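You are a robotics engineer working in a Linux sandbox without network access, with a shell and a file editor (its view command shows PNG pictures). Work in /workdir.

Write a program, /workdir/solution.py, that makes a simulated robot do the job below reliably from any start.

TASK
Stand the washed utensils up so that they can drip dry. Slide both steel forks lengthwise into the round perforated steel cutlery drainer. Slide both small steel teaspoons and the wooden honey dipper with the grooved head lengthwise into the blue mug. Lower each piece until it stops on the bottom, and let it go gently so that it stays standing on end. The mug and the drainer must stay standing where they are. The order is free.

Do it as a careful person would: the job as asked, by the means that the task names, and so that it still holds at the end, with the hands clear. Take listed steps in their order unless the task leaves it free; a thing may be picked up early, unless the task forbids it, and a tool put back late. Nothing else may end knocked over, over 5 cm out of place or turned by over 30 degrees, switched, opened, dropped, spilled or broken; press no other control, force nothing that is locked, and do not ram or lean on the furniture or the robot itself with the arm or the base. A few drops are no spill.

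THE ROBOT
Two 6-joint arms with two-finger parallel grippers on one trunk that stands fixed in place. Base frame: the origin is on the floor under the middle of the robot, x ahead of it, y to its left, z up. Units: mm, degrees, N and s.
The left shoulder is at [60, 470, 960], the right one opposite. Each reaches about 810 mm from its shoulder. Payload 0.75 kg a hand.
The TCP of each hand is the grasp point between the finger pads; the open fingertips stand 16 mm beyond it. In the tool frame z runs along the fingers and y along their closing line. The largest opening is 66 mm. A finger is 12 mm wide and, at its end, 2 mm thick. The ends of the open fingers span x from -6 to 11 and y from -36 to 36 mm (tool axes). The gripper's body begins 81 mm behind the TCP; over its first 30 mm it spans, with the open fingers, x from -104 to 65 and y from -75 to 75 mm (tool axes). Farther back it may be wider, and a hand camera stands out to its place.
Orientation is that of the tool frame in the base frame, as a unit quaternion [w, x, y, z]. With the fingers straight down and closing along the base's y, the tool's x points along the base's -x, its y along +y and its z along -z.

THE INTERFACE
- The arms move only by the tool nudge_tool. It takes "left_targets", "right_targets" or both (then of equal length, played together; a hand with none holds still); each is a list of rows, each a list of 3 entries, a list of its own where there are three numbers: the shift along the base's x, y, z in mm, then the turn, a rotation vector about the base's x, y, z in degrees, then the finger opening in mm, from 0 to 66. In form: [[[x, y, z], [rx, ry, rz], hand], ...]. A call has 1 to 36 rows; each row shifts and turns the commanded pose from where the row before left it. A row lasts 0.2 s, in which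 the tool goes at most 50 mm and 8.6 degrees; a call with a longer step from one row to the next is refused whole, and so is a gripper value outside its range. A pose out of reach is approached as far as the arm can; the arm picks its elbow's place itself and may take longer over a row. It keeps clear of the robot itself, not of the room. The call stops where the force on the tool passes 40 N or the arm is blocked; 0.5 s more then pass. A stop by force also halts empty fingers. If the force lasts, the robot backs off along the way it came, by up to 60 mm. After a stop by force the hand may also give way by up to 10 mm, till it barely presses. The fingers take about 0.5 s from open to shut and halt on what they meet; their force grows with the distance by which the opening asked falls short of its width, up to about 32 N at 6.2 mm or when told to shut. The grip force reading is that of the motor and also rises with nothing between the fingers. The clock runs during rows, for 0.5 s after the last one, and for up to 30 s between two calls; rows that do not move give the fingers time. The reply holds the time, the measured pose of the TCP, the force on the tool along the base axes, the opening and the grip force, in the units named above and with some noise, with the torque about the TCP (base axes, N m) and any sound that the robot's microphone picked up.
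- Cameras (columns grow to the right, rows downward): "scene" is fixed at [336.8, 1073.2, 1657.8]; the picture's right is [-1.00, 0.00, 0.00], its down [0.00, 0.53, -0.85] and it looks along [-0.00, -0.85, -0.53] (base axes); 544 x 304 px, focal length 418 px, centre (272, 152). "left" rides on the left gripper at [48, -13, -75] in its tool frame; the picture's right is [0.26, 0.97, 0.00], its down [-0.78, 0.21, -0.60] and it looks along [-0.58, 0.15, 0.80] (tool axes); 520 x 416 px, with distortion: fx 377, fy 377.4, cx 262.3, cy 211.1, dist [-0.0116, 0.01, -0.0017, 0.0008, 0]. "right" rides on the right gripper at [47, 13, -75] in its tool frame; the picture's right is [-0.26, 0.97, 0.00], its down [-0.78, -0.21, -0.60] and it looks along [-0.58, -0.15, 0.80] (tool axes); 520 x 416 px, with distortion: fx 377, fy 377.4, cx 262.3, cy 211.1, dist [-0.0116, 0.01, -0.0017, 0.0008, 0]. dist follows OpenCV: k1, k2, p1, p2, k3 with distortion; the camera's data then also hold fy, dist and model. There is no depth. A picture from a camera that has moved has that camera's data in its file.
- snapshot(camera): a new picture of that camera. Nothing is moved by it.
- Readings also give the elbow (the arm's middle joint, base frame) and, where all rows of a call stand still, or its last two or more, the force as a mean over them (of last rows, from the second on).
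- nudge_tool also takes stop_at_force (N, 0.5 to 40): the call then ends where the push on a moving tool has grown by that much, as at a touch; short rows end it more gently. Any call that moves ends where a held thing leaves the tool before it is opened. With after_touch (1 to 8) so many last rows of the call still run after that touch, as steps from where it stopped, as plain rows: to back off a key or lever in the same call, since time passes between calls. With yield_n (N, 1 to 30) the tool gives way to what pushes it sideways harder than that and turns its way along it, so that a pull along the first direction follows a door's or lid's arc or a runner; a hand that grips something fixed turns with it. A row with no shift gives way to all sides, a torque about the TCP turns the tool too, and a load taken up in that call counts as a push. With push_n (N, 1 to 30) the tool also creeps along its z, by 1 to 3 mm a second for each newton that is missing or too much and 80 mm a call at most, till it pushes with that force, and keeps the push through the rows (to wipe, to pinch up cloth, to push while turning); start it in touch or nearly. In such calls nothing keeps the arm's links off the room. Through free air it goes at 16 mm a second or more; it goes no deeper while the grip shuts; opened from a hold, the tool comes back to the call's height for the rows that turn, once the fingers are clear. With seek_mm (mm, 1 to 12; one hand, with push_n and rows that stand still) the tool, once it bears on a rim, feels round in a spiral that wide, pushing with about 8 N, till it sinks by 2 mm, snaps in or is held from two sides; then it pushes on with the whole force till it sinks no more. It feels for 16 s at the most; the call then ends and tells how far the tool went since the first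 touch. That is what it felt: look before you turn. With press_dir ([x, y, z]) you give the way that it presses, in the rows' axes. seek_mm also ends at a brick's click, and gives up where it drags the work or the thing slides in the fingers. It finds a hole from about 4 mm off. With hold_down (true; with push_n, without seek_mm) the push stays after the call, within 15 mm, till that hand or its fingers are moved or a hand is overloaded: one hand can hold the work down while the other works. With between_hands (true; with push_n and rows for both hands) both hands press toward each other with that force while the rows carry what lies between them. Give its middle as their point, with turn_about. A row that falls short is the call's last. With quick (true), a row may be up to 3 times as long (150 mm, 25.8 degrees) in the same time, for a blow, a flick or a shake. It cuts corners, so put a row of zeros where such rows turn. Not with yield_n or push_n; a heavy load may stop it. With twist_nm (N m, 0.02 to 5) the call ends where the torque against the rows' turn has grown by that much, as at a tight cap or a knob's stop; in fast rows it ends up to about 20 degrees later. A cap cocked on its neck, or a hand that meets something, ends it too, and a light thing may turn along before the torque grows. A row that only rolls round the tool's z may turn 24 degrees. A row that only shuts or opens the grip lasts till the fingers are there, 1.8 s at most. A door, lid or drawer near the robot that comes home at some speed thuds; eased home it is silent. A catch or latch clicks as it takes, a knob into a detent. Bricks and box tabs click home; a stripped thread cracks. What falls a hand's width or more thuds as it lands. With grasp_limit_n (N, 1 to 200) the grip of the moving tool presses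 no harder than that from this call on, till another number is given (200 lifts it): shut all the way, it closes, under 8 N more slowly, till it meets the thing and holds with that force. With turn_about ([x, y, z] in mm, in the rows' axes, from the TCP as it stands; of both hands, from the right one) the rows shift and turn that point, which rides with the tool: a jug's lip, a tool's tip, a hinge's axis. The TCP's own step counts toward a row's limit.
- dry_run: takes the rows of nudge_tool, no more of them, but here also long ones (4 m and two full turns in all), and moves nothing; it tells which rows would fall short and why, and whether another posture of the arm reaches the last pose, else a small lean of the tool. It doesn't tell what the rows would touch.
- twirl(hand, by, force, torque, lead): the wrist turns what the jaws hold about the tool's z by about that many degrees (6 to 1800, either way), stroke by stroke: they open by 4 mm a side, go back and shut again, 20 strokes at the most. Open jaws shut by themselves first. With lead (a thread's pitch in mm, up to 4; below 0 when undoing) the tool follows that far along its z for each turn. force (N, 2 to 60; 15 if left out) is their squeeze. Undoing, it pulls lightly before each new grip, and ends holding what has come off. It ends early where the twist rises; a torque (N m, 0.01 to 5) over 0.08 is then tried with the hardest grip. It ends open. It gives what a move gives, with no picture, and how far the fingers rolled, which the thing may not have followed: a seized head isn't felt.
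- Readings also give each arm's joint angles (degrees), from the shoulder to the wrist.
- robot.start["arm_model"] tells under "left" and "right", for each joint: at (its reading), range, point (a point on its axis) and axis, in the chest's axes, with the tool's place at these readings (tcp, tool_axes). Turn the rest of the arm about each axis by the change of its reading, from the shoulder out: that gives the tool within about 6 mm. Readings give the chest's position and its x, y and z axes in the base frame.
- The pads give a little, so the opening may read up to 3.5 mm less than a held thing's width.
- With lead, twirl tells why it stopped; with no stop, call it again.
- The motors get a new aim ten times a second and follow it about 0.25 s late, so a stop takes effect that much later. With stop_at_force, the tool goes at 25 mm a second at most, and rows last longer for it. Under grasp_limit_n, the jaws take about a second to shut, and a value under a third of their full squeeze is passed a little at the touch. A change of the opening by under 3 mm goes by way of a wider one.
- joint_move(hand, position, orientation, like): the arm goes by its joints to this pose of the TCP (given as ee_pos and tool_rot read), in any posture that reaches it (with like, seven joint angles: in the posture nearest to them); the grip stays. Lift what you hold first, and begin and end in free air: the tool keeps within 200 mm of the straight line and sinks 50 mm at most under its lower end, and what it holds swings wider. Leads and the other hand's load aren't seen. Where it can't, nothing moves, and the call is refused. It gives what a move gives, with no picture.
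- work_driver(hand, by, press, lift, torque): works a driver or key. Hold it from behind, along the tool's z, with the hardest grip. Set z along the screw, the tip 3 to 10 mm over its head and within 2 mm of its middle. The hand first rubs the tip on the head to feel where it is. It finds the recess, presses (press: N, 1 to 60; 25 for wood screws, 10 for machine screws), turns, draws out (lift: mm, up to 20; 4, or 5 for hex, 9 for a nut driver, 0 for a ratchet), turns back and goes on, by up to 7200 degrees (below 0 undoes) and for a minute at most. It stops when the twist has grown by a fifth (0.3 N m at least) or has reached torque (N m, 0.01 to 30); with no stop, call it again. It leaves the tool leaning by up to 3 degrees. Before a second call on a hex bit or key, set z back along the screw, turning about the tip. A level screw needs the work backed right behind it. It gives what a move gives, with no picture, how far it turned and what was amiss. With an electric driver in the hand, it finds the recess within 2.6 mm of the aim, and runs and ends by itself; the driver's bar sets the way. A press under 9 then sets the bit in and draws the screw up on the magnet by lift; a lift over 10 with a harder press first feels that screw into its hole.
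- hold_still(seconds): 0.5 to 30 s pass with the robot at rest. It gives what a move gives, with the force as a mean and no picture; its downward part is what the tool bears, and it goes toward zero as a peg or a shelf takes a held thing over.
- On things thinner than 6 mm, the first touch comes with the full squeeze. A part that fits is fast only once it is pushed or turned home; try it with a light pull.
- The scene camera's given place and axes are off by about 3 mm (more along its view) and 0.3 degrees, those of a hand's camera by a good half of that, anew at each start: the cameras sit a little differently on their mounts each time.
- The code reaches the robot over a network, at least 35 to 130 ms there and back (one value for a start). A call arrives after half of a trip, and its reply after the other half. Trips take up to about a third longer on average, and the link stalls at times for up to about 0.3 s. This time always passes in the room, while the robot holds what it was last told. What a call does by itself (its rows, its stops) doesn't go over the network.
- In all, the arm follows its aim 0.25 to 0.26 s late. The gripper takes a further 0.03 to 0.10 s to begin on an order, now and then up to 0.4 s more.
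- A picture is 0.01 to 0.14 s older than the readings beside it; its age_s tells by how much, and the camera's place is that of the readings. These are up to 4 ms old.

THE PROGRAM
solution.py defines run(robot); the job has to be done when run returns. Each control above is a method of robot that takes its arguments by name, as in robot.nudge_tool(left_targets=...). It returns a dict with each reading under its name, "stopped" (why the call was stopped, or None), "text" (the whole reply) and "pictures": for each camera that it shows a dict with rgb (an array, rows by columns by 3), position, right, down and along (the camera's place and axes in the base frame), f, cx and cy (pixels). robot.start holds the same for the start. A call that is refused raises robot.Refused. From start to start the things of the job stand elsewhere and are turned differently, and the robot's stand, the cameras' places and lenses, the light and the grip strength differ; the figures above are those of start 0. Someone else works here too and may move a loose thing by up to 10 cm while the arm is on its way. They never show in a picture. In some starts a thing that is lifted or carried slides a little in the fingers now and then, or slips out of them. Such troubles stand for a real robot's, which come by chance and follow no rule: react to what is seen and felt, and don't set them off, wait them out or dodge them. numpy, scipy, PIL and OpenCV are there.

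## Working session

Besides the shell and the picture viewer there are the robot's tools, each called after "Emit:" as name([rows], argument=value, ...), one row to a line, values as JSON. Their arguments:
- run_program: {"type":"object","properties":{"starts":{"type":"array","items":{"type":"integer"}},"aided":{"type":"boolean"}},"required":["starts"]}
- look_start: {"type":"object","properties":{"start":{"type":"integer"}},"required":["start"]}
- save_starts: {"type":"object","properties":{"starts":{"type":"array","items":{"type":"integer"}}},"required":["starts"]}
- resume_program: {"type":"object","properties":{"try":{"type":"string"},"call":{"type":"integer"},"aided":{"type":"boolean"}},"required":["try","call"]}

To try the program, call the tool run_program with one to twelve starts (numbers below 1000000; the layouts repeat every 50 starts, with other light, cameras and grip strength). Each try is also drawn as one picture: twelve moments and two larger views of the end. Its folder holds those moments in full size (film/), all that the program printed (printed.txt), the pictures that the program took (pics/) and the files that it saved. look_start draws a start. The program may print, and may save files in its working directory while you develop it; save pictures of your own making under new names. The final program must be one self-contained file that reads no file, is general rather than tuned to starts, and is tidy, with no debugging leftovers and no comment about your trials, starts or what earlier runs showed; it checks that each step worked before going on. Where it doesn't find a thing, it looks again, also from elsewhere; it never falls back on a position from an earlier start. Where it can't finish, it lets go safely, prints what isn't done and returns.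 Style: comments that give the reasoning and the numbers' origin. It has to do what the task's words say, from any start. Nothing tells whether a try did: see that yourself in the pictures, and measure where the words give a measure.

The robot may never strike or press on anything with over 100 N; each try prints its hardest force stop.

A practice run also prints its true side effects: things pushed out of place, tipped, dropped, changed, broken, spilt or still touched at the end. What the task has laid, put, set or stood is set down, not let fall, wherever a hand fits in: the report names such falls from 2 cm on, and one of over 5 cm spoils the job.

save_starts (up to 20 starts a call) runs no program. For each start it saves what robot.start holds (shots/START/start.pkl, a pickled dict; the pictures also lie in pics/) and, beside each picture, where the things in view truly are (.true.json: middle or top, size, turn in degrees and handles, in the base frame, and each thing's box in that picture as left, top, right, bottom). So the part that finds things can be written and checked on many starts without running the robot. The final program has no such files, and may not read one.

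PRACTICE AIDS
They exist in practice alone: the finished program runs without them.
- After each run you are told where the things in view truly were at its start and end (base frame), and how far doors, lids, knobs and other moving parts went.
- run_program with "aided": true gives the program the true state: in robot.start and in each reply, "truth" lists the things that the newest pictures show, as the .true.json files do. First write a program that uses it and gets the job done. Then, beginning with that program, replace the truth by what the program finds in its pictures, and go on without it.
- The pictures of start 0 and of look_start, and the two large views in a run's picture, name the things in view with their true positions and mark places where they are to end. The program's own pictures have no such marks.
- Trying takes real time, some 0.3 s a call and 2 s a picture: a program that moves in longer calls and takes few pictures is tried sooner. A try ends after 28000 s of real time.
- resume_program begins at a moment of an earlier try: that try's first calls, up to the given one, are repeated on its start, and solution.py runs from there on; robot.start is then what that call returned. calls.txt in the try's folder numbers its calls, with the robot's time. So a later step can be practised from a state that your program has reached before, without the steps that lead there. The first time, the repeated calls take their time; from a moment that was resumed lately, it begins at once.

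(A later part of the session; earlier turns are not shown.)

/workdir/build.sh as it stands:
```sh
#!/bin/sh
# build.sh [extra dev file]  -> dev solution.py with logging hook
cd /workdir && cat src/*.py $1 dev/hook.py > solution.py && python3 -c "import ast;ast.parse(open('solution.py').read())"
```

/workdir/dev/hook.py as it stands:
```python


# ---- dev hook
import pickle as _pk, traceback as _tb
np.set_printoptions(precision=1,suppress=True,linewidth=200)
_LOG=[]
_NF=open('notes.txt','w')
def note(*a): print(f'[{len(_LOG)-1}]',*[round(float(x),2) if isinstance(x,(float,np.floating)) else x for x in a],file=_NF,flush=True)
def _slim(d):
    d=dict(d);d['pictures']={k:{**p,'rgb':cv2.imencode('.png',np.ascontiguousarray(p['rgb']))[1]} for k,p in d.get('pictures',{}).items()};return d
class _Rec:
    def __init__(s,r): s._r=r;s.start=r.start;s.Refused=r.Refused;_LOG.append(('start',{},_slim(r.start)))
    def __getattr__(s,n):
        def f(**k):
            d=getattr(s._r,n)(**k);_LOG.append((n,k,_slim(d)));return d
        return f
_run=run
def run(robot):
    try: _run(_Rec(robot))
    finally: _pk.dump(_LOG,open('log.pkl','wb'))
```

```bash
cd /workdir; ./build.sh; cat src/00_head.py src/10_geometry.py src/20_views.py
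```

```text
import contextlib
import copy
import itertools
import math
from collections import Counter
from functools import cached_property, partial

import cv2
import numpy as np
from scipy.ndimage import distance_transform_edt, gaussian_filter1d
from scipy.spatial.distance import cdist
from scipy.spatial.transform import Rotation

# ---------------------------------------------------------------- geometry

UP = np.array([0.0, 0.0, 1.0])
COUNTER = 900.0  # worktop height; every grasp confirms it by touch
REACH = np.array([150.0, -540.0]), np.array([750.0, 420.0])  # the corners of what is searched
FINGERTIP = 16.0  # fingertips beyond the TCP, from the robot's data sheet
HOVER = 50.0  # fingertips over a piece for the close look: all of a fork is then in the picture
ENTRY = 60.0  # a hanging piece's head over the rim, as high as the handles that stand there
PICK_OPENING = 30.0  # 9 mm to spare each side of the widest handle, yet fits between two forks
RELEASE_OPENING = 24.0


def turn(axis, degrees):
    """Rotation matrix about "x", "y" or "z"."""
    c, s = math.cos(math.radians(degrees)), math.sin(math.radians(degrees))
    i, j = {"x": (1, 2), "y": (2, 0), "z": (0, 1)}[axis]
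    matrix = np.eye(3)
    matrix[i, i], matrix[i, j], matrix[j, i], matrix[j, j] = c, -s, s, c
    return matrix


def from_rotvec(degrees):
    return Rotation.from_rotvec(degrees, degrees=True).as_matrix()


def to_rotvec(matrix):
    return Rotation.from_matrix(matrix).as_rotvec(degrees=True)


def times(matrices, vectors):
    return np.einsum("nij,nj->ni", matrices, vectors)


def unit(vectors):
    return vectors / (np.linalg.norm(vectors, axis=-1, keepdims=True) + 1e-12)


def level(degrees):
    """Horizontal unit vector(s) with that bearing."""
    angle = np.radians(degrees)
    return np.stack([np.cos(angle), np.sin(angle), np.zeros_like(angle)], axis=-1)


def disc(radius, spacing):
    """Level points that fill a circle round the origin evenly."""
    return np.vstack([reach * level(np.linspace(0, 360, int(6.3 * reach / spacing) + 1, False))
                      for reach in np.arange(0, radius, spacing)])


def bearing(vector):
    return math.degrees(math.atan2(vector[1], vector[0]))


def frame(x, toward):
    """Axes with that x, and with z as near to `toward` as can be."""
    y = unit(np.cross(toward, x))
    return np.column_stack([x, y, np.cross(x, y)])


def wrapped(degrees):
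    return (degrees + 180.0) % 360.0 - 180.0


class Pose:
    """A frame: its origin and its axes (as columns) in the parent frame."""

    def __init__(self, at, axes):
        self.at, self.axes = np.asarray(at, float), axes

    def __matmul__(self, other):
        return Pose(self.out(other.at), self.axes @ other.axes)

    def inverse(self):
        return Pose(-self.at @ self.axes, self.axes.T)

    def out(self, points):
        return np.asarray(points, float) @ self.axes.T + self.at

    def into(self, points):
        return (np.asarray(points, float) - self.at) @ self.axes

    def shifted(self, by):
        return Pose(self.at + by, self.axes)


class Kinematics:
    """Closed-form model of one arm. Link lengths are those of robot.start["arm_model"]."""

    UPPER_ARM = np.array([60.0, 0.0, 300.0])
    FOREARM = 300.0
    HAND = 199.8

    def __init__(self, side, start):
        model = start["arm_model"][side]
        self.sign = 1.0 if side == "right" else -1.0  # the left arm mirrors the right
        self.shoulder = np.add(model["point"][1], start["chest position"])
        # The third of the seven listed joints is locked.
        self.low, self.high = np.delete(model["range"], 2, axis=0).T

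    def pose(self, q):
        upper = turn("z", self.sign * q[0]) @ turn("y", q[1])
        fore = upper @ turn("y", q[2])
        axes = fore @ turn("z", self.sign * q[3]) @ turn("y", q[4]) @ turn("z", self.sign * q[5])
        wrist = self.shoulder + upper @ self.UPPER_ARM + fore[:, 2] * self.FOREARM
        return Pose(wrist + axes[:, 2] * self.HAND, axes)

    def joints(self, pose):
        """Elbow-up joint angles for a tool pose; beyond reach, those of the stretched arm."""
        wrist = pose.at - pose.axes[:, 2] * self.HAND - self.shoulder
        upper, fore = np.linalg.norm(self.UPPER_ARM), self.FOREARM
        cosine = min(1.0, max(-1.0, (wrist @ wrist - upper ** 2 - fore ** 2) / (2 * upper * fore)))
        bend = math.acos(cosine)
        crank = math.atan2(self.UPPER_ARM[0], self.UPPER_ARM[2])
        waist = bearing(wrist)
        lift = math.degrees(math.atan2(math.hypot(*wrist[:2]), wrist[2]) - crank
                            - math.atan2(fore * math.sin(bend), upper + fore * cosine))
        elbow = math.degrees(bend + crank)
        rest = (turn("z", waist) @ turn("y", lift + elbow)).T @ pose.axes
        return np.array([self.sign * waist, lift, elbow, self.sign * bearing(rest[:, 2]),
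                         math.degrees(math.acos(min(1.0, max(-1.0, rest[2, 2])))),
                         self.sign * bearing([-rest[2, 0], rest[2, 1]])])

    def room(self, pose):
        """Degrees left to the nearest joint limit, straight wrist or stretched elbow. At 30
        degrees the elbow has only 8 mm of reach to spare, and the arm's sag can use that up."""
        q = self.joints(pose)
        return min((q - self.low).min(), (self.high - q).min(), q[2] - 30.0, q[4] - 12.0)

    def flank(self, pose):
        """To which side of the arm the fingers point, as 1 or -1. With a piece upright, the
        wrist's stops keep the hand from getting to the other side."""
        return math.copysign(1, self.joints(pose)[3])

# ---------------------------------------------------------------- pictures and self-calibration

# Corners of one finger in tool axes, y counted from its pad; traced in the hand pictures.
FINGER = np.array([[7.5, 0, 16], [-5, 0, 16], [7.5, 2, 16], [-5, 2, 16],
                   [29, 1, -50], [-28, 1, -50], [29, 25, -50], [-28, 25, -50]], float)
BLURS = (4.0, 2.0, 0.7)  # px; outlines are fitted from coarse to fine


class View:
    """One hand-camera picture, undistorted, with the arm readings that go with it."""

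    def __init__(self, picture, arm):
        self.arm, self.joints = arm, arm.model.joints(arm.reading)
        given = Pose(picture["position"], np.column_stack(
            [picture["right"], picture["down"], picture["along"]]))
        self.mount = arm.reading.inverse() @ given
        self.focal = np.array([picture["f"], picture.get("fy", picture["f"])])
        self.centre = np.array([picture["cx"], picture["cy"]])
        lens = np.array([[self.focal[0], 0, self.centre[0]],
                         [0, self.focal[1], self.centre[1]], [0, 0, 1]])
        self.rgb = cv2.undistort(np.ascontiguousarray(picture["rgb"], np.uint8), lens,
                                 np.array(picture.get("dist", np.zeros(5)), float))
        self.gap = arm.gap

    def tool(self, errors=None):
        errors = self.arm.errors if errors is None else errors
        return self.arm.model.pose(self.joints + errors[:6])

    def eye(self, errors=None):
        """The camera in the tool frame."""
        errors = self.arm.errors if errors is None else errors
        return self.mount @ Pose(errors[6:9], from_rotvec(errors[9:]))

    def camera(self, errors=None):
        return self.tool(errors) @ self.eye(errors)

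    def pixels(self, points, camera=None):
        seen = (camera or self.camera()).into(points)
        return seen[..., :2] / np.maximum(seen[..., 2:], 1.0) * self.focal + self.centre

    def rays(self, pixels):
        return np.column_stack([(pixels - self.centre) / self.focal, np.ones(len(pixels))])

    @cached_property
    def free(self):
        """0 on the fingers and at the picture's border, else 1."""
        mask = np.zeros(self.rgb.shape[:2], np.uint8)
        mask[1:-1, 1:-1] = 1
        for side in (-1, 1):
            corners = (FINGER + [0, self.gap / 2, 0]) * [1, side, 1]
            cv2.fillConvexPoly(mask, cv2.convexHull(np.int32(self.pixels(corners, self.eye()))), 0)
        return np.float32(cv2.erode(mask, np.ones((9, 9), np.uint8)))

    def sample(self, image, pixels):
        """The image's values at a 2-d array of pixels; 0 outside the picture."""
        return cv2.remap(image, np.float32(pixels), None, cv2.INTER_LINEAR)

    @cached_property
    def logs(self):
        return np.log(cv2.GaussianBlur(np.float32(self.rgb), (0, 0), 0.7) + 5)

    @cached_property
    def warmth(self):
        """log(red / blue): shadows leave it alone, and a colour cast only adds a constant."""
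        return cv2.GaussianBlur(self.logs[..., 0] - self.logs[..., 2], (0, 0), 0.8)

    @cached_property
    def edges(self):
        """Per blur width: edge direction as (cos 2a, sin 2a) times a strength that saturates
        near 1, so faint outlines count like glints and clutter averages out; then `free`."""
        along = cross = power = 0.0
        for channel in (self.logs.mean(axis=2), 3 * self.warmth):
            dx, dy = (cv2.Scharr(channel, -1, *order) / 32 for order in ((1, 0), (0, 1)))
            along, cross = along + dx * dx - dy * dy, cross + 2 * dx * dy
            power = power + dx * dx + dy * dy
        scale = self.free / (2 * cv2.GaussianBlur(power, (0, 0), 2.0) + 0.025 ** 2)
        return {blur: np.dstack([cv2.GaussianBlur(along * scale, (0, 0), blur),
                                 cv2.GaussianBlur(cross * scale, (0, 0), blur), self.free])
                for blur in BLURS}

    @cached_property
    def features(self):
        """Rays and RootSIFT descriptors; the low threshold picks up the wood's grain."""
        grey = cv2.cvtColor(self.rgb, cv2.COLOR_RGB2GRAY)
        mask = cv2.erode(np.uint8(self.free), np.ones((13, 13), np.uint8))
        points, marks = cv2.SIFT_create(1200, contrastThreshold=0.012).detectAndCompute(grey, mask)
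        if len(points) < 2:
            return np.zeros((0, 3)), np.zeros((0, 128))
        return (self.rays(np.array([point.pt for point in points])),
                np.sqrt(marks / marks.sum(axis=1, keepdims=True)))

    def grain(self, cells):
        """The wood's fine pattern at a grid of points 1 mm apart; 0 where no wood shows."""
        pixels = self.pixels(cells)
        tint = cv2.GaussianBlur(self.sample(self.warmth, pixels), (0, 0), 1.5) - self.arm.wood
        wood = cv2.erode(np.float32((self.sample(self.free, pixels) > 0.99) & (np.abs(tint) < 0.06)),
                         np.ones((7, 7), np.uint8))
        light = self.sample(self.logs.mean(axis=2), pixels)
        fine, coarse = (cv2.GaussianBlur(light * wood, (0, 0), blur)
                        / (cv2.GaussianBlur(wood, (0, 0), blur) + 1e-6) for blur in (1, 4))
        return np.tanh((fine - coarse) / 0.02) * wood  # streaks differ by 2 %; shadows count no more

    def without(self, outline):
        """A copy in which the edges on and within a closed 3-d outline are wiped out."""
        keep, pixels = np.ones_like(self.free), [np.int32(self.pixels(outline))]
        cv2.fillPoly(keep, pixels, 0)
        cv2.polylines(keep, pixels, True, 0, 8)
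        view = copy.copy(self)
        view.edges = {blur: field * np.dstack([keep, keep, self.free])
                      for blur, field in self.edges.items()}
        return view

    def against(self, other, motion):
        """A copy with only the edges that another picture from the same place lacks. Its camera
        is moved by `motion`, which brings the thing that has moved to a common place."""
        view = copy.copy(self)
        view.edges = {blur: field - other.edges[blur] * np.float32([1, 1, 0])
                      for blur, field in self.edges.items()}
        view.mount = self.tool().inverse() @ motion @ self.tool() @ self.mount
        return view


def robust_fit(misfit, start, spread, scales):
    """Gauss-Newton fit with Gaussian priors and a Cauchy loss that narrows step by step.

    misfit(x) gives the residuals and their weights."""
    x = np.array(start, float)
    for scale in scales:
        residual, weight = misfit(x)
        weight = weight / np.sqrt(scale ** 2 + residual ** 2)
        slope = np.column_stack([(misfit(x + 1e-3 * step)[0] - residual) * 1e3 * weight
                                 for step in np.eye(len(x))])
        x -= np.linalg.solve(slope.T @ slope + np.diag(spread ** -2.0),
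                             slope.T @ (residual * weight) + x * spread ** -2.0)
    return x


class Calibration:
    """Finds by how much the hands truly lie off their readings.

    The error behaves like a fixed offset of each joint plus a slightly shifted camera mount.
    Those twelve numbers per arm are first chosen so that rays to the same feature in different
    pictures meet. That leaves each arm up to 20 mm off as a whole. The wood's grain then takes
    this out: seen from anywhere, by either arm, it has to fall on the same place of the worktop."""

    # Expected sizes: six joints (degrees), the mount's shift (mm) and its turn (degrees).
    SPREAD = np.array([1.0, 0.5, 0.7, 4, 4, 4, 2, 2, 2.5, 0.2, 0.2, 0.2])
    PATCH = 50  # mm; spans some ten streaks of grain

    def __init__(self, arms, views):
        self.arms, self.views = arms, views
        self.pairs = list(itertools.combinations(range(len(views)), 2))

    def feature_matches(self):
        """Yields two views' numbers, a ray in each, and a weight."""
        for one, two in self.pairs:
            (rays, marks), (other_rays, other_marks) = (self.views[k].features for k in (one, two))
            camera, other = (self.views[k].camera() for k in (one, two))
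            if (min(len(rays), len(other_rays)) < 10 or camera.axes[:, 2] @ other.axes[:, 2] < 0.7
                    or np.linalg.norm(camera.at - other.at) < 25):
                continue
            likeness = marks @ other_marks.T
            best = likeness.argmax(axis=1)
            second, first = np.partition(likeness, -2, axis=1)[:, -2:].T
            good = np.flatnonzero((1 - first < 0.6 * (1 - second))  # Lowe's ratio test, squared
                                  & (likeness.argmax(axis=0)[best] == np.arange(len(best))))
            # Matches of one pair share its reading noise, so a pair counts as 15 at most.
            for k in good if len(good) >= 10 else ():
                yield one, two, rays[k], other_rays[best[k]], min(1, (15 / len(good)) ** 0.5)

    def grain_matches(self, reach):
        """Likewise for patches of grain, sought so many mm around. The weight is a matrix, since
        a patch tells its place far better across the streaks than along them."""
        x, y = np.mgrid[REACH[0][0]:REACH[1][0], REACH[0][1]:REACH[1][1]]
        cells, size = np.dstack([x, y, np.full_like(x, COUNTER)]), self.PATCH
        grains = [view.grain(cells) for view in self.views]
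        corners = list(itertools.product(*(range(reach, n - size - reach, 30) for n in x.shape)))
        shown = [{(i, j) for i, j in corners if np.mean(grain[i:i + size, j:j + size] != 0) > 0.5}
                 for grain in grains]
        for one, two in self.pairs:
            for i, j in sorted(shown[one] & shown[two]):
                fits = cv2.matchTemplate(
                    grains[two][i - reach:i + size + reach, j - reach:j + size + reach],
                    grains[one][i:i + size, j:j + size], cv2.TM_CCORR_NORMED)
                if fits.max() < 0.4:
                    continue
                # The middle and the spread of the peak's top give the shift and how sure it is.
                top = np.maximum(fits - 0.8 * fits.max(), 0)
                shifts, shares = np.argwhere(top) - reach, top[top > 0]
                spread = np.cov(shifts.T, aweights=shares, ddof=0) + 0.2 * np.eye(2)
                middle = cells[i + size // 2, j + size // 2]
                places = middle, middle + np.append(np.average(shifts, 0, shares), 0)
                yield (one, two, *(self.views[k].camera().into(place)
                                   for k, place in zip((one, two), places)),
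                       0.5 * np.linalg.inv(np.linalg.cholesky(spread)))

    def fit(self, features, grain, scales):
        """Sets the arms' errors by those matches; gives how many grain matches then agree."""
        tables = [[np.array(column) for column in zip(*matches)] for matches in (features, grain)]

        def misfit(x):
            errors = dict(zip(self.arms, x.reshape(-1, 12)))
            cameras = [view.camera(errors[view.arm]) for view in self.views]
            at, axes = np.array([c.at for c in cameras]), np.array([c.axes for c in cameras])
            one, two, rays, other_rays, weight = tables[0]
            a, b = times(axes[one], rays), times(axes[two], other_rays)
            across_a, across_b = np.cross(at[one] - at[two], a), np.cross(at[one] - at[two], b)
            pixels = (self.views[0].focal[0] * (across_a * b).sum(1)  # Sampson's distance
                      / np.sqrt((across_a ** 2 + across_b ** 2).sum(1)))
            if not grain:
                return pixels, weight
            one, two, rays, other_rays, weights = tables[1]
            a, b = times(axes[one], rays), times(axes[two], other_rays)
            apart = (at[one] + a * (COUNTER - at[one, 2:]) / a[:, 2:]
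                     - at[two] - b * (COUNTER - at[two, 2:]) / b[:, 2:])
            return (np.append(pixels, times(weights, apart[:, :2])),
                    np.append(weight, np.ones(2 * len(grain))))

        x = robust_fit(misfit, np.concatenate([arm.errors for arm in self.arms]),
                       np.tile(self.SPREAD, len(self.arms)), scales)
        for arm, errors in zip(self.arms, x.reshape(-1, 12)):
            arm.errors = errors
        return int((np.abs(misfit(x)[0][len(features):]).reshape(-1, 2).max(axis=1) < 1).sum())

    def solve(self):
        features, agreeing = list(self.feature_matches()), 0
        if features:
            self.fit(features, [], (30, 20, 12, 8, 5, 3, 2, 1.5, 1, 0.7))
            for reach, scales in ((24, (10, 6, 4, 2, 1, 0.7)), (12, (1, 0.7, 0.7))):
                agreeing = self.fit(features, list(self.grain_matches(reach)), scales)
        return agreeing
```

```bash
cd /workdir; cat src/30_things.py
```

```text
# ---------------------------------------------------------------- finding the things

# Warmth (see View.warmth) less that of the worktop; a property of the material, not the light.
STEEL, BEECH, BAMBOO, BLUE = -0.12, 0.075, 0.18, -0.6


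class Shape:
    """A utensil, measured in close-up pictures. Its frame has the origin under the handle's end,
    x toward the head and z up as it lies. Rows: x, half width, half thickness, height."""

    def __init__(self, name, warmth, grips, rows):
        self.name, self.warmth, self.rows = name, warmth, np.array(rows, float)
        self.grips = grips  # x of grips that keep the fingers over the rim, the best first
        self.length = self.rows[-1, 0]
        self.flatness = 1 - self.rows[1, 2] / self.rows[1, 1]  # of the handle; 0 if it is round
        self.stations = np.linspace(0, self.length, 50)

    def section(self, x):
        return [np.interp(x, self.rows[:, 0], column) for column in self.rows.T[1:]]

    def spine(self, x=None):
        x = self.stations if x is None else np.asarray(x, float)
        return np.stack([x, 0 * x, self.section(x)[2]], axis=-1)

    @cached_property
    def balls(self):
        """Spheres (x, y, z, radius) along both edges and the middle, for clearances."""
        x = np.linspace(0, self.length, 21)
        wide, thick, height = self.section(x)
        return np.unique(np.vstack([np.column_stack([x, side * (wide - thick), height, thick])
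                                    for side in (-1, 0, 1)]), axis=0)

    def outline(self, at, axes, eye):
        """Closed silhouettes as seen from eye, one for each of many poses."""
        # The points crowd at both ends, which alone tell where the piece is lengthwise.
        x = np.append(self.stations[:-3], self.length - np.linspace(7, 0, 11))
        spine = self.spine(x) @ axes.transpose(0, 2, 1) + at[:, None]
        side = unit(np.cross(axes[:, :, 0], at - eye))
        away = np.cross(side, axes[:, :, 0])
        wide, thick, _ = self.section(x)
        reach = np.hypot(np.outer((side * axes[:, :, 1]).sum(1), wide),
                         np.outer((side * axes[:, :, 2]).sum(1), thick))[..., None]
        # Seen at a slant, the silhouette of a tapering part wanders round its cross-section.
        slant = (spine - eye) @ axes[:, :, :1] / ((spine - eye) @ away[..., None])
        sine = np.clip(np.gradient(thick, x)[:, None] * slant, -0.8, 0.8)
        spine = spine + thick[:, None] * sine * away[:, None]
        reach = reach * np.sqrt(1 - sine ** 2) * side[:, None]
        head, end = (np.linspace(0.7, -0.7, count)[:, None] for count in (5, 15))
        return np.concatenate([spine + reach, spine[:, -1:] + head * reach[:, -1:],
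                               (spine - reach)[:, ::-1], spine[:, :1] - end * reach[:, :1]], axis=1)

    def stencils(self, yaw, cell):
        """Plan-view kernels: the inside less a band around it, and the outline's direction."""
        half = int((self.length / 2 + 10) / cell)
        grid = np.mgrid[-half:half + 1, -half:half + 1].transpose(1, 2, 0) * cell
        x, y = grid @ level(yaw)[:2], np.abs(grid @ level(yaw + 90)[:2])
        outside = np.maximum(y - self.section(x + self.length / 2)[0], np.abs(x) - self.length / 2)
        inside = np.clip(0.5 - outside / cell, 0, 1)
        band = np.clip((3 - np.abs(outside - 5)) / cell, 0, 1)
        normal = np.gradient(inside, axis=0) + 1j * np.gradient(inside, axis=1)
        edge = normal * np.exp(1j * np.angle(normal)) / np.abs(normal).sum()
        return np.float32([inside / inside.sum() - band / band.sum(), edge.real, edge.imag])


FORK = Shape("fork", STEEL, (20, 14, 28, 36), [
    (0, 3.5, 1.5, 2), (4, 5.5, 1.5, 2), (30, 5.3, 1.5, 4), (80, 3.9, 1.5, 9.5), (106, 2.8, 1.5, 12),
    (112, 3.3, 1.5, 12), (120, 7.3, 1.5, 11), (132, 11, 1.5, 7), (145, 12.4, 1.5, 3),
    (160, 12.4, 1, 2), (178, 11.7, 1, 10), (195, 11, 1, 20)])
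DEEP_SPOON = Shape("teaspoon", STEEL, (14, 20, 26), [
    (0, 2, 1, 2), (3, 4.5, 1, 2), (40, 3.6, 1, 6), (62, 2.6, 1, 10), (84, 2.2, 1, 13),
    (92, 2.9, 1, 12.5), (97, 8.1, 2, 11), (105, 13.4, 4, 9), (115, 14.6, 4, 8), (125, 13, 4, 8),
    (134, 8.8, 2, 9), (140, 3, 1, 9)])
FLAT_SPOON = Shape("teaspoon", STEEL, (14, 20, 26), [
    (0, 2, 1, 2), (5, 4.3, 1, 2), (62, 4.6, 1, 2), (80, 6.4, 1, 2), (93, 9, 1, 3),
    (108, 13.7, 2, 4), (122, 15.5, 2, 4), (132, 13.5, 2, 4), (138, 8, 1, 5), (140, 3, 1, 5)])
DIPPER = Shape("honey dipper", BEECH, (22, 14, 30, 38), [
    (0, 3, 3, 4), (3, 3.7, 3.7, 4), (121, 3.7, 3.7, 11), (123, 9, 9, 11), (130, 12, 12, 12),
    (148, 12, 12, 13), (153, 8, 8, 13), (158, 3, 3, 13.5)])


class Piece:
    """A utensil at a pose, and how well the pictures bear that out."""

    def __init__(self, shape, pose, score=0.0):
        self.shape, self.pose, self.score = shape, pose, score
        self.spine = pose.out(shape.spine())
        self.middle = self.spine.mean(axis=0)

    def moved(self, by):
        return Piece(self.shape, by @ self.pose, self.score)

    def balls(self):
        return np.column_stack([self.pose.out(self.shape.balls[:, :3]), self.shape.balls[:, 3]])

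    def lowest(self):
        return (self.balls() @ [0, 0, 1, -1]).min()

    def hand(self, x, tilt=0.0, roll=0.0):
        """The hand that straddles the lying piece at x, fingertips on the worktop."""
        axes, grip = hand_axes(bearing(self.pose.axes[:, 0]), tilt, roll), self.shape.spine(x)
        return Pose(self.pose.out(grip) - axes[:, 2] * (grip[2] / axes[2, 2] + FINGERTIP), axes)

    def overlaps(self, other):
        """Whether two finds are the same thing; crossing ones share less than half their length."""
        return np.mean(cdist(self.spine, other.spine).min(axis=1) < 14) > 0.5


def outline_score(views, outline, blur):
    """How well closed 3-d outlines lie on edges of their own direction: 0 by chance, 1 at best.

    outline(eye) gives an array of candidates by points by 3."""
    total = seen = 0.0
    for view in views:
        camera = view.camera()
        pixels = view.pixels(outline(camera.at), camera)
        field = view.sample(view.edges[blur], pixels)
        u, v = np.moveaxis(np.roll(pixels, 1, axis=1) - np.roll(pixels, -1, axis=1), 2, 0)
        total += (((v * v - u * u) * field[..., 0] - 2 * u * v * field[..., 1])
                  / (u * u + v * v + 1e-9)).mean(axis=1)
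        seen += field[..., 2].mean(axis=1)
    return total / (seen + 0.3)  # a glimpse of a short arc must not win


def fit_outline(views, outline, start, steps, doubt=lambda x: 0.0):
    """Narrowing grid search over the numbers x of outline(x, eye); gives x and its score.

    doubt(x) is taken off the score of unlikely numbers."""
    grid = np.array(list(itertools.product(*([0, -step, step] if step else [0] for step in steps))))
    x = np.array(start, float)
    if not views:
        return x, 0.0
    for blur, shrink in zip(np.repeat(BLURS, 3), (1, 1, 0.7, 0.5, 0.5, 0.35, 0.25, 0.15, 0.1)):
        tries = x + grid * shrink
        scores = outline_score(views, partial(outline, tries), blur) - doubt(tries)
        x = tries[scores.argmax()]
    return x, float(scores.max())


def search_outline(views, outline, grid, steps, count, doubt=lambda x: 0.0):
    """The best of so many fits, begun at the best rows of a grid that are well apart."""
    if not views:
        return grid[0], 0.0
    scores = np.concatenate([outline_score(views, partial(outline, part), BLURS[1]) - doubt(part)
                             for part in np.array_split(grid, len(grid) // 2000 + 1)])
    fits = []
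    for _ in range(count):
        guess = grid[scores.argmax()]
        scores[(np.abs(grid - guess) <= 4 * np.array(steps)).all(axis=1)] = -1
        fits.append(fit_outline(views, outline, guess, steps, doubt))
    note("   fits", *[f"{x} {score:.2f}" for x, score in sorted(fits, key=lambda fit: -fit[1])[:3]])
    return max(fits, key=lambda fit: fit[1])


def fit_hanging(views, held, tool):
    """Fits a piece in the pinch of a tool that is at that pose, give or take 9 mm sideways.
    It may have slid along its length, swung about the closing line or rolled over.

    Gives the piece in tool axes, and how far aside the tool seems to be."""
    grip, along = held.spine[np.abs(held.spine[:, 0]).argmin()], held.pose.axes[:, 0]

    def poses(x):
        # x: the tool's shift in x and y, then the slide, the swing and the roll.
        swing = from_rotvec(x[:, 3:4] * [0, 1, 0]) @ from_rotvec(x[:, 4:] * along)
        slid = held.pose.at - grip + x[:, 2:3] * along
        return grip + times(swing, slid), swing @ held.pose.axes

    def outline(x, eye):
        at, axes = poses(x)
        return held.shape.outline(tool.out(at) + x[:, :3] * [1, 1, 0], tool.axes @ axes, eye)

    def doubt(x):
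        return 0.01 * np.log1p((x / [4, 4, 6, 4, 30]) ** 2).sum(axis=1)

    aside = np.arange(-9, 10, 3.0)
    grid = itertools.product(aside, aside, (-10, 0, 10, 20), range(-50, 51, 2), (-90, 0, 90, 180))
    x, score = search_outline(views, outline, np.array(list(grid)), [1.5, 1.5, 2, 1, 0], 5, doubt)
    return (Piece(held.shape, Pose(*(part[0] for part in poses(x[None]))), score),
            x[:3] * [1, 1, 0])


def seeing(views, points):
    """Those views that show at least a third of the points."""
    return [view for view in views
            if view.sample(view.free, view.pixels(points[None])).mean() > 0.33]


def fit_lying(views, shape, middle, yaw, known=False):
    """Fits a piece that lies flat about there. If that pose is known from earlier views, its
    height is kept, and a shift has to pay for itself with a better fit."""

    def poses(x):
        axes = Rotation.from_euler("z", x[:, 3:], degrees=True).as_matrix()
        return x[:, :3] - axes[:, :, 0] * shape.length / 2, axes

    def doubt(x):
        if known:
            return 0.01 * np.log1p(((x[:, :3] - middle) ** 2).sum(axis=1) / 2 ** 2)
        return 0.02 * np.maximum(0, COUNTER - 2 - x[:, 2])  # nothing lies under the worktop

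    x, score = fit_outline(views, lambda x, eye: shape.outline(*poses(x), eye),
                           [*middle, yaw], [2.5, 2.5, 0 if known else 3, 2], doubt)
    return Piece(shape, Pose(*(part[0] for part in poses(x[None]))), score)


class Plan:
    """The worktop from above: per cell the median warmth of all views, less the wood's.

    What lies flat comes out sharp; what is tall falls elsewhere in each view and fades."""

    CELL = 2.0
    UNSEEN = -0.3  # stands in as the warmth of cells that no view shows; cold like the floor

    def __init__(self, views, vessels):
        low, high = REACH
        x, y = np.mgrid[low[0]:high[0]:self.CELL, low[1]:high[1]:self.CELL]
        self.views, self.points = views, np.dstack([x, y, np.full_like(x, COUNTER + 6)])
        layers, edges = [], 0j
        for view in views:
            pixels = view.pixels(self.points)
            field = view.edges[BLURS[1]].copy()
            for vessel in vessels:
                cv2.fillConvexPoly(field, cv2.convexHull(np.int32(view.pixels(vessel.hull()))), 0)
            field = view.sample(field, pixels)
            layers.append(np.ma.array(view.sample(view.warmth, pixels) - view.arm.wood,
                                      mask=field[..., 2] < 0.99))
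            # The chain rule carries each edge's normal from the picture into the plan.
            normal = np.sqrt(field[..., 0] + 1j * field[..., 1])
            dx, dy = ((step * normal.conj()).real for step in np.gradient(pixels @ [1, 1j]))
            edges += np.abs(normal) ** 2 * np.exp(2j * np.arctan2(dy, dx))
        layers = np.ma.stack(layers)
        self.warmth = np.ma.median(layers, axis=0).filled(self.UNSEEN)
        self.edges = edges / (layers.count(axis=0) + 0.5)

    def morph(self, mask, how, width):
        size = int(width / self.CELL) | 1
        kernel = cv2.getStructuringElement(cv2.MORPH_ELLIPSE, (size, size))
        return cv2.morphologyEx(np.uint8(mask), how, kernel) > 0

    @cached_property
    def bare(self):
        return self.morph(np.abs(cv2.blur(self.warmth, (3, 3))) < 0.045, cv2.MORPH_OPEN, 10)

    @cached_property
    def worktop(self):
        """Bare wood and what lies on it or over its edge, but no broad patch (sink, floor)."""
        broad = self.morph(self.warmth < 0.4 * STEEL, cv2.MORPH_OPEN, 50)
        return self.morph(self.bare, cv2.MORPH_DILATE, 60) & ~self.morph(broad, cv2.MORPH_DILATE, 6)

    def likeness(self, warmth):
        """1 where a cell of the worktop has that colour, 0 on wood and off the worktop."""
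        near, weight = (cv2.GaussianBlur(np.float32(layer), (0, 0), 15 / self.CELL)
                        for layer in (self.warmth * self.bare, self.bare))
        share = (self.warmth - near / (weight + 0.02)) / warmth
        return np.clip(1.6 * share - 0.2, 0, 1) * self.worktop * (self.warmth < 0.75 * BAMBOO)

    def candidates(self, shape, count):
        """The few places where colour and edges fit a shape best, as (colour, middle, yaw)."""
        maps = np.float32([self.likeness(shape.warmth), self.edges.real, self.edges.imag])
        best, colours, yaws = np.zeros(maps.shape)
        for yaw in range(0, 360, 4):
            colour, *edge = (cv2.filter2D(layer, -1, stencil, borderType=cv2.BORDER_CONSTANT)
                             for layer, stencil in zip(maps, shape.stencils(yaw, self.CELL)))
            score = (colour + 5 * sum(edge)) * self.worktop  # blurred edges reach only 0.25
            better = score > best
            best[better], colours[better], yaws[better] = score[better], colour[better], yaw
        for _ in range(count):
            cell = np.unravel_index(best.argmax(), best.shape)
            yield colours[cell], np.append(self.points[cell][:2], COUNTER), yaws[cell]
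            offset = (self.points - self.points[cell]) @ turn("z", yaws[cell])
            best[(np.abs(offset[..., 0]) < shape.length / 2) & (np.abs(offset[..., 1]) < 12)] = 0

    def pieces(self):
        """Everything that looks like a utensil, likeliest first, each by its best-fitting shape."""
        finds, kept, off_worktop = [], [], self.distances(self.worktop)
        for shape in (FORK, DEEP_SPOON, FLAT_SPOON, DIPPER):
            for colour, middle, yaw in self.candidates(shape, 7):
                if colour > 0.25:
                    line = middle + np.outer(shape.stations - shape.length / 2, level(yaw))
                    finds.append(fit_lying(seeing(self.views, line), shape, middle, yaw))
                    finds[-1].score *= (colour * np.mean(off_worktop(finds[-1].spine) < 15)) ** 0.5
        for piece in sorted(finds, key=lambda piece: -piece.score * piece.shape.length ** 0.3):
            if piece.score > 0.2 and not any(piece.overlaps(other) for other in kept):
                kept.append(piece)
        return kept

    def distances(self, mask):
        """A function that gives the horizontal distance of points from the masked cells."""
        field = self.CELL * (distance_transform_edt(~mask) - distance_transform_edt(mask))
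        if not mask.any():
            field[:] = 1000.0

        def distance(points):
            cells = np.rint((points[..., :2] - self.points[0, 0, :2]) / self.CELL).astype(int)
            cells = np.clip(cells, 0, np.array(mask.shape) - 1)
            return field[cells[..., 0], cells[..., 1]]

        return distance

    @cached_property
    def rack(self):
        """Footprint of the bamboo dish rack with all that lies behind it; None unless the outer
        corners of both its feet, 240 mm apart, are seen. Its taller parts smear out behind them."""
        bamboo = self.morph(self.warmth > 0.75 * BAMBOO, cv2.MORPH_OPEN, 6)
        _, patches = cv2.connectedComponents(np.uint8(self.morph(bamboo, cv2.MORPH_DILATE, 12)))
        areas = np.bincount(patches.ravel(), bamboo.ravel()) * self.CELL ** 2
        points = self.points[bamboo & (areas[patches] > 1000)]  # more than the dipper's head
        if not len(points):
            return None
        feet = points[points[:, 0] < points[:, 0].min() + 100]
        left, right = (feet[(feet @ level(toward)).argmax()] for toward in (135, -135))
        note("rack", np.linalg.norm(left - right), bearing(left - right) - 90, (left + right) / 2)
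        if abs(np.linalg.norm(left - right) - 240) > 30:
            return None
        offset = (self.points - (left + right) / 2) @ turn("z", bearing(left - right) - 90)
        # The upper rails overhang the feet by about 10 mm.
        return np.maximum.accumulate((offset[..., 0] > -12) & (np.abs(offset[..., 1]) < 133))


class Vessel:
    """The mug or the drainer: an upright cylinder that is found by its rim."""

    def __init__(self, name, radius, height, depth, wanted):
        self.name, self.radius, self.inside = name, radius, radius - 2.5
        self.height, self.depth = height, depth
        self.wanted = wanted  # names of the pieces that belong in it
        self.ring = radius * level(np.arange(0, 360, 7.5))
        self.rim = None  # middle of the opening
        self.seen_by = None  # the arm whose camera measured the rim last
        self.handle = None  # bearing of a blue handle
        self.contents = []  # pieces, placed relative to the rim

    def hull(self):
        return self.rim + np.vstack([self.ring, self.ring - self.height * UP])

    def find(self, views):
        """The rim's middle, or None. Clutter scores up to 0.25, so a rim at a new place has to
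        reach 0.31, and one where it was seen before less."""
        known = self.rim is not None
        low, high = (self.rim - 120, self.rim + 120) if known else REACH
        heights = self.rim[2] + np.array([-6, 0, 6]) if known else [COUNTER + self.height]
        grid = np.array(list(itertools.product(
            np.arange(low[0], high[0], 4), np.arange(low[1], high[1], 4), heights)))

        def doubt(x):
            return 0.12 * (np.tanh(((x - self.rim) ** 2).sum(axis=1) / 30 ** 2) if known else 1)

        rim, score = search_outline(views, lambda x, eye: x[:, None] + self.ring,
                                    grid, [3, 3, 3], 3, doubt)
        return rim if score > 0.19 else None

    def changes(self, pairs, tools):
        """Views of what moved with a hand that went from each of those poses to the next between
        a pair of pictures. Each camera is up to 6 mm off; it is put right by the rim it shows."""
        for pair, poses in zip(pairs, zip(tools, tools[1:])):
            rim = self.find(pair)
            if rim is not None:
                sight = unit(rim - pair[0].camera().at)
                across = np.cross(sight, np.cross(self.rim - rim, sight))
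                for view, other, pose in zip(pair, pair[::-1], poses):
                    yield view.against(other, (tools[0] @ pose.inverse()).shifted(across))

    def fit_standing(self, views, piece):
        """Fits a piece that stands head down in the vessel, most likely as it did before."""
        shape = piece.shape
        tip, rest = shape.spine([shape.length, shape.length - 1.07 * self.depth])
        own = frame(unit(rest - tip), UP)

        def poses(x):
            # x: the foot's place and its height over the bottom, where the handle passes the
            # rim's level, and the roll about the line between the two.
            foot = x[:, :3] - self.depth * UP
            along = unit(np.insert(x[:, 3:5], 2, 0, axis=1) - foot)
            side = unit(np.cross(UP, along))
            roll = from_rotvec(x[:, 5:] * [1, 0, 0])
            axes = np.stack([along, side, np.cross(along, side)], axis=2) @ roll @ own.T
            return foot - axes @ tip, axes

        def outline(x, eye):
            eye = eye - self.rim
            points = shape.outline(*poses(x), eye)
            through = points + (eye - points) * (points[..., 2:] / (points[..., 2:] - eye[2]))
            hidden = (points[..., 2] < 0) & (np.linalg.norm(through, axis=2) > self.inside - 2)
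            return self.rim + np.where(hidden[..., None], 0, points)  # such points score nothing

        def doubt(x):
            at, axes = poses(x)
            moved = np.linalg.norm(at - piece.pose.at, axis=1) + np.linalg.norm(
                at + axes @ tip - piece.spine[-1], axis=1)
            return 0.06 * np.tanh(moved / 50) + 0.003 * np.abs(x[:, 2])

        grid = np.array([(*foot, 0, *(self.inside - 2) * level(turned)[:2], roll)
                         for foot in disc(self.inside - 4, self.inside / 5)[:, :2]
                         for turned in range(0, 360, 4) for roll in (0, 90, 180)])
        x, score = search_outline(views, outline, grid, [3, 3, 1.5, 1, 1, 20], 3, doubt)
        return Piece(shape, Pose(*(part[0] for part in poses(x[None]))), score)

    def find_contents(self, views):
        """Refits the pieces, the plainest first; its edges then cannot be taken for another's."""
        left, self.contents = self.contents, []
        while left:
            before, piece = max(((piece, self.fit_standing(views, piece)) for piece in left),
                                key=lambda pair: pair[1].score)
            left.remove(before)
            self.contents.append(piece)
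            at, axes = piece.pose.at[None] + self.rim, piece.pose.axes[None]
            views = [view.without(piece.shape.outline(at, axes, view.camera().at)[0])
                     for view in views]

    def find_handle(self, views):
        """The handle is where a column 32 mm outside the wall looks blue from all sides."""
        bearings = np.arange(0, 360, 5.0)
        columns = (self.rim + (self.radius + 32) * level(bearings)[:, None]
                   - np.outer([30, 38, 46], UP))
        blue = bare = 0.0
        for view in views:
            pixels = view.pixels(columns)
            warmth = view.sample(view.warmth, pixels) - view.arm.wood
            blue += view.sample(view.free, pixels) * (warmth < 0.7 * BLUE)
            bare += view.sample(view.free, pixels) * (warmth > 0.4 * STEEL)
        self.handle = bearings[gaussian_filter1d((blue - bare).sum(1), 1.5, mode="wrap").argmax()]

    def distance(self, points):
        """From the vessel taken as solid, with its handle and what stands in it."""
        offset = points - self.rim
        aside = np.linalg.norm(offset[:, :2], axis=1) - self.radius
        if self.handle is not None:
            ear = offset - (self.radius + 20) * level(self.handle)
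            aside = np.minimum(aside, np.linalg.norm(ear[:, :2], axis=1) - 18)
        above = offset[:, 2]
        distance = np.where((aside > 0) & (above > 0), np.hypot(aside, above),
                            np.maximum(aside, above))
        for piece in self.contents:
            distance = np.minimum(distance, cdist(offset, piece.spine[:25:3]).min(axis=1) - 4)
        return distance


def wood_warmth(views):
    """The worktop's warmth in one camera: it fills most of the brighter half of the survey."""
    light = np.concatenate([view.logs[view.free > 0][::20, 0] for view in views])
    warmth = np.concatenate([view.warmth[view.free > 0][::20] for view in views])
    return float(np.median(warmth[light > np.percentile(light, 70)]))
```

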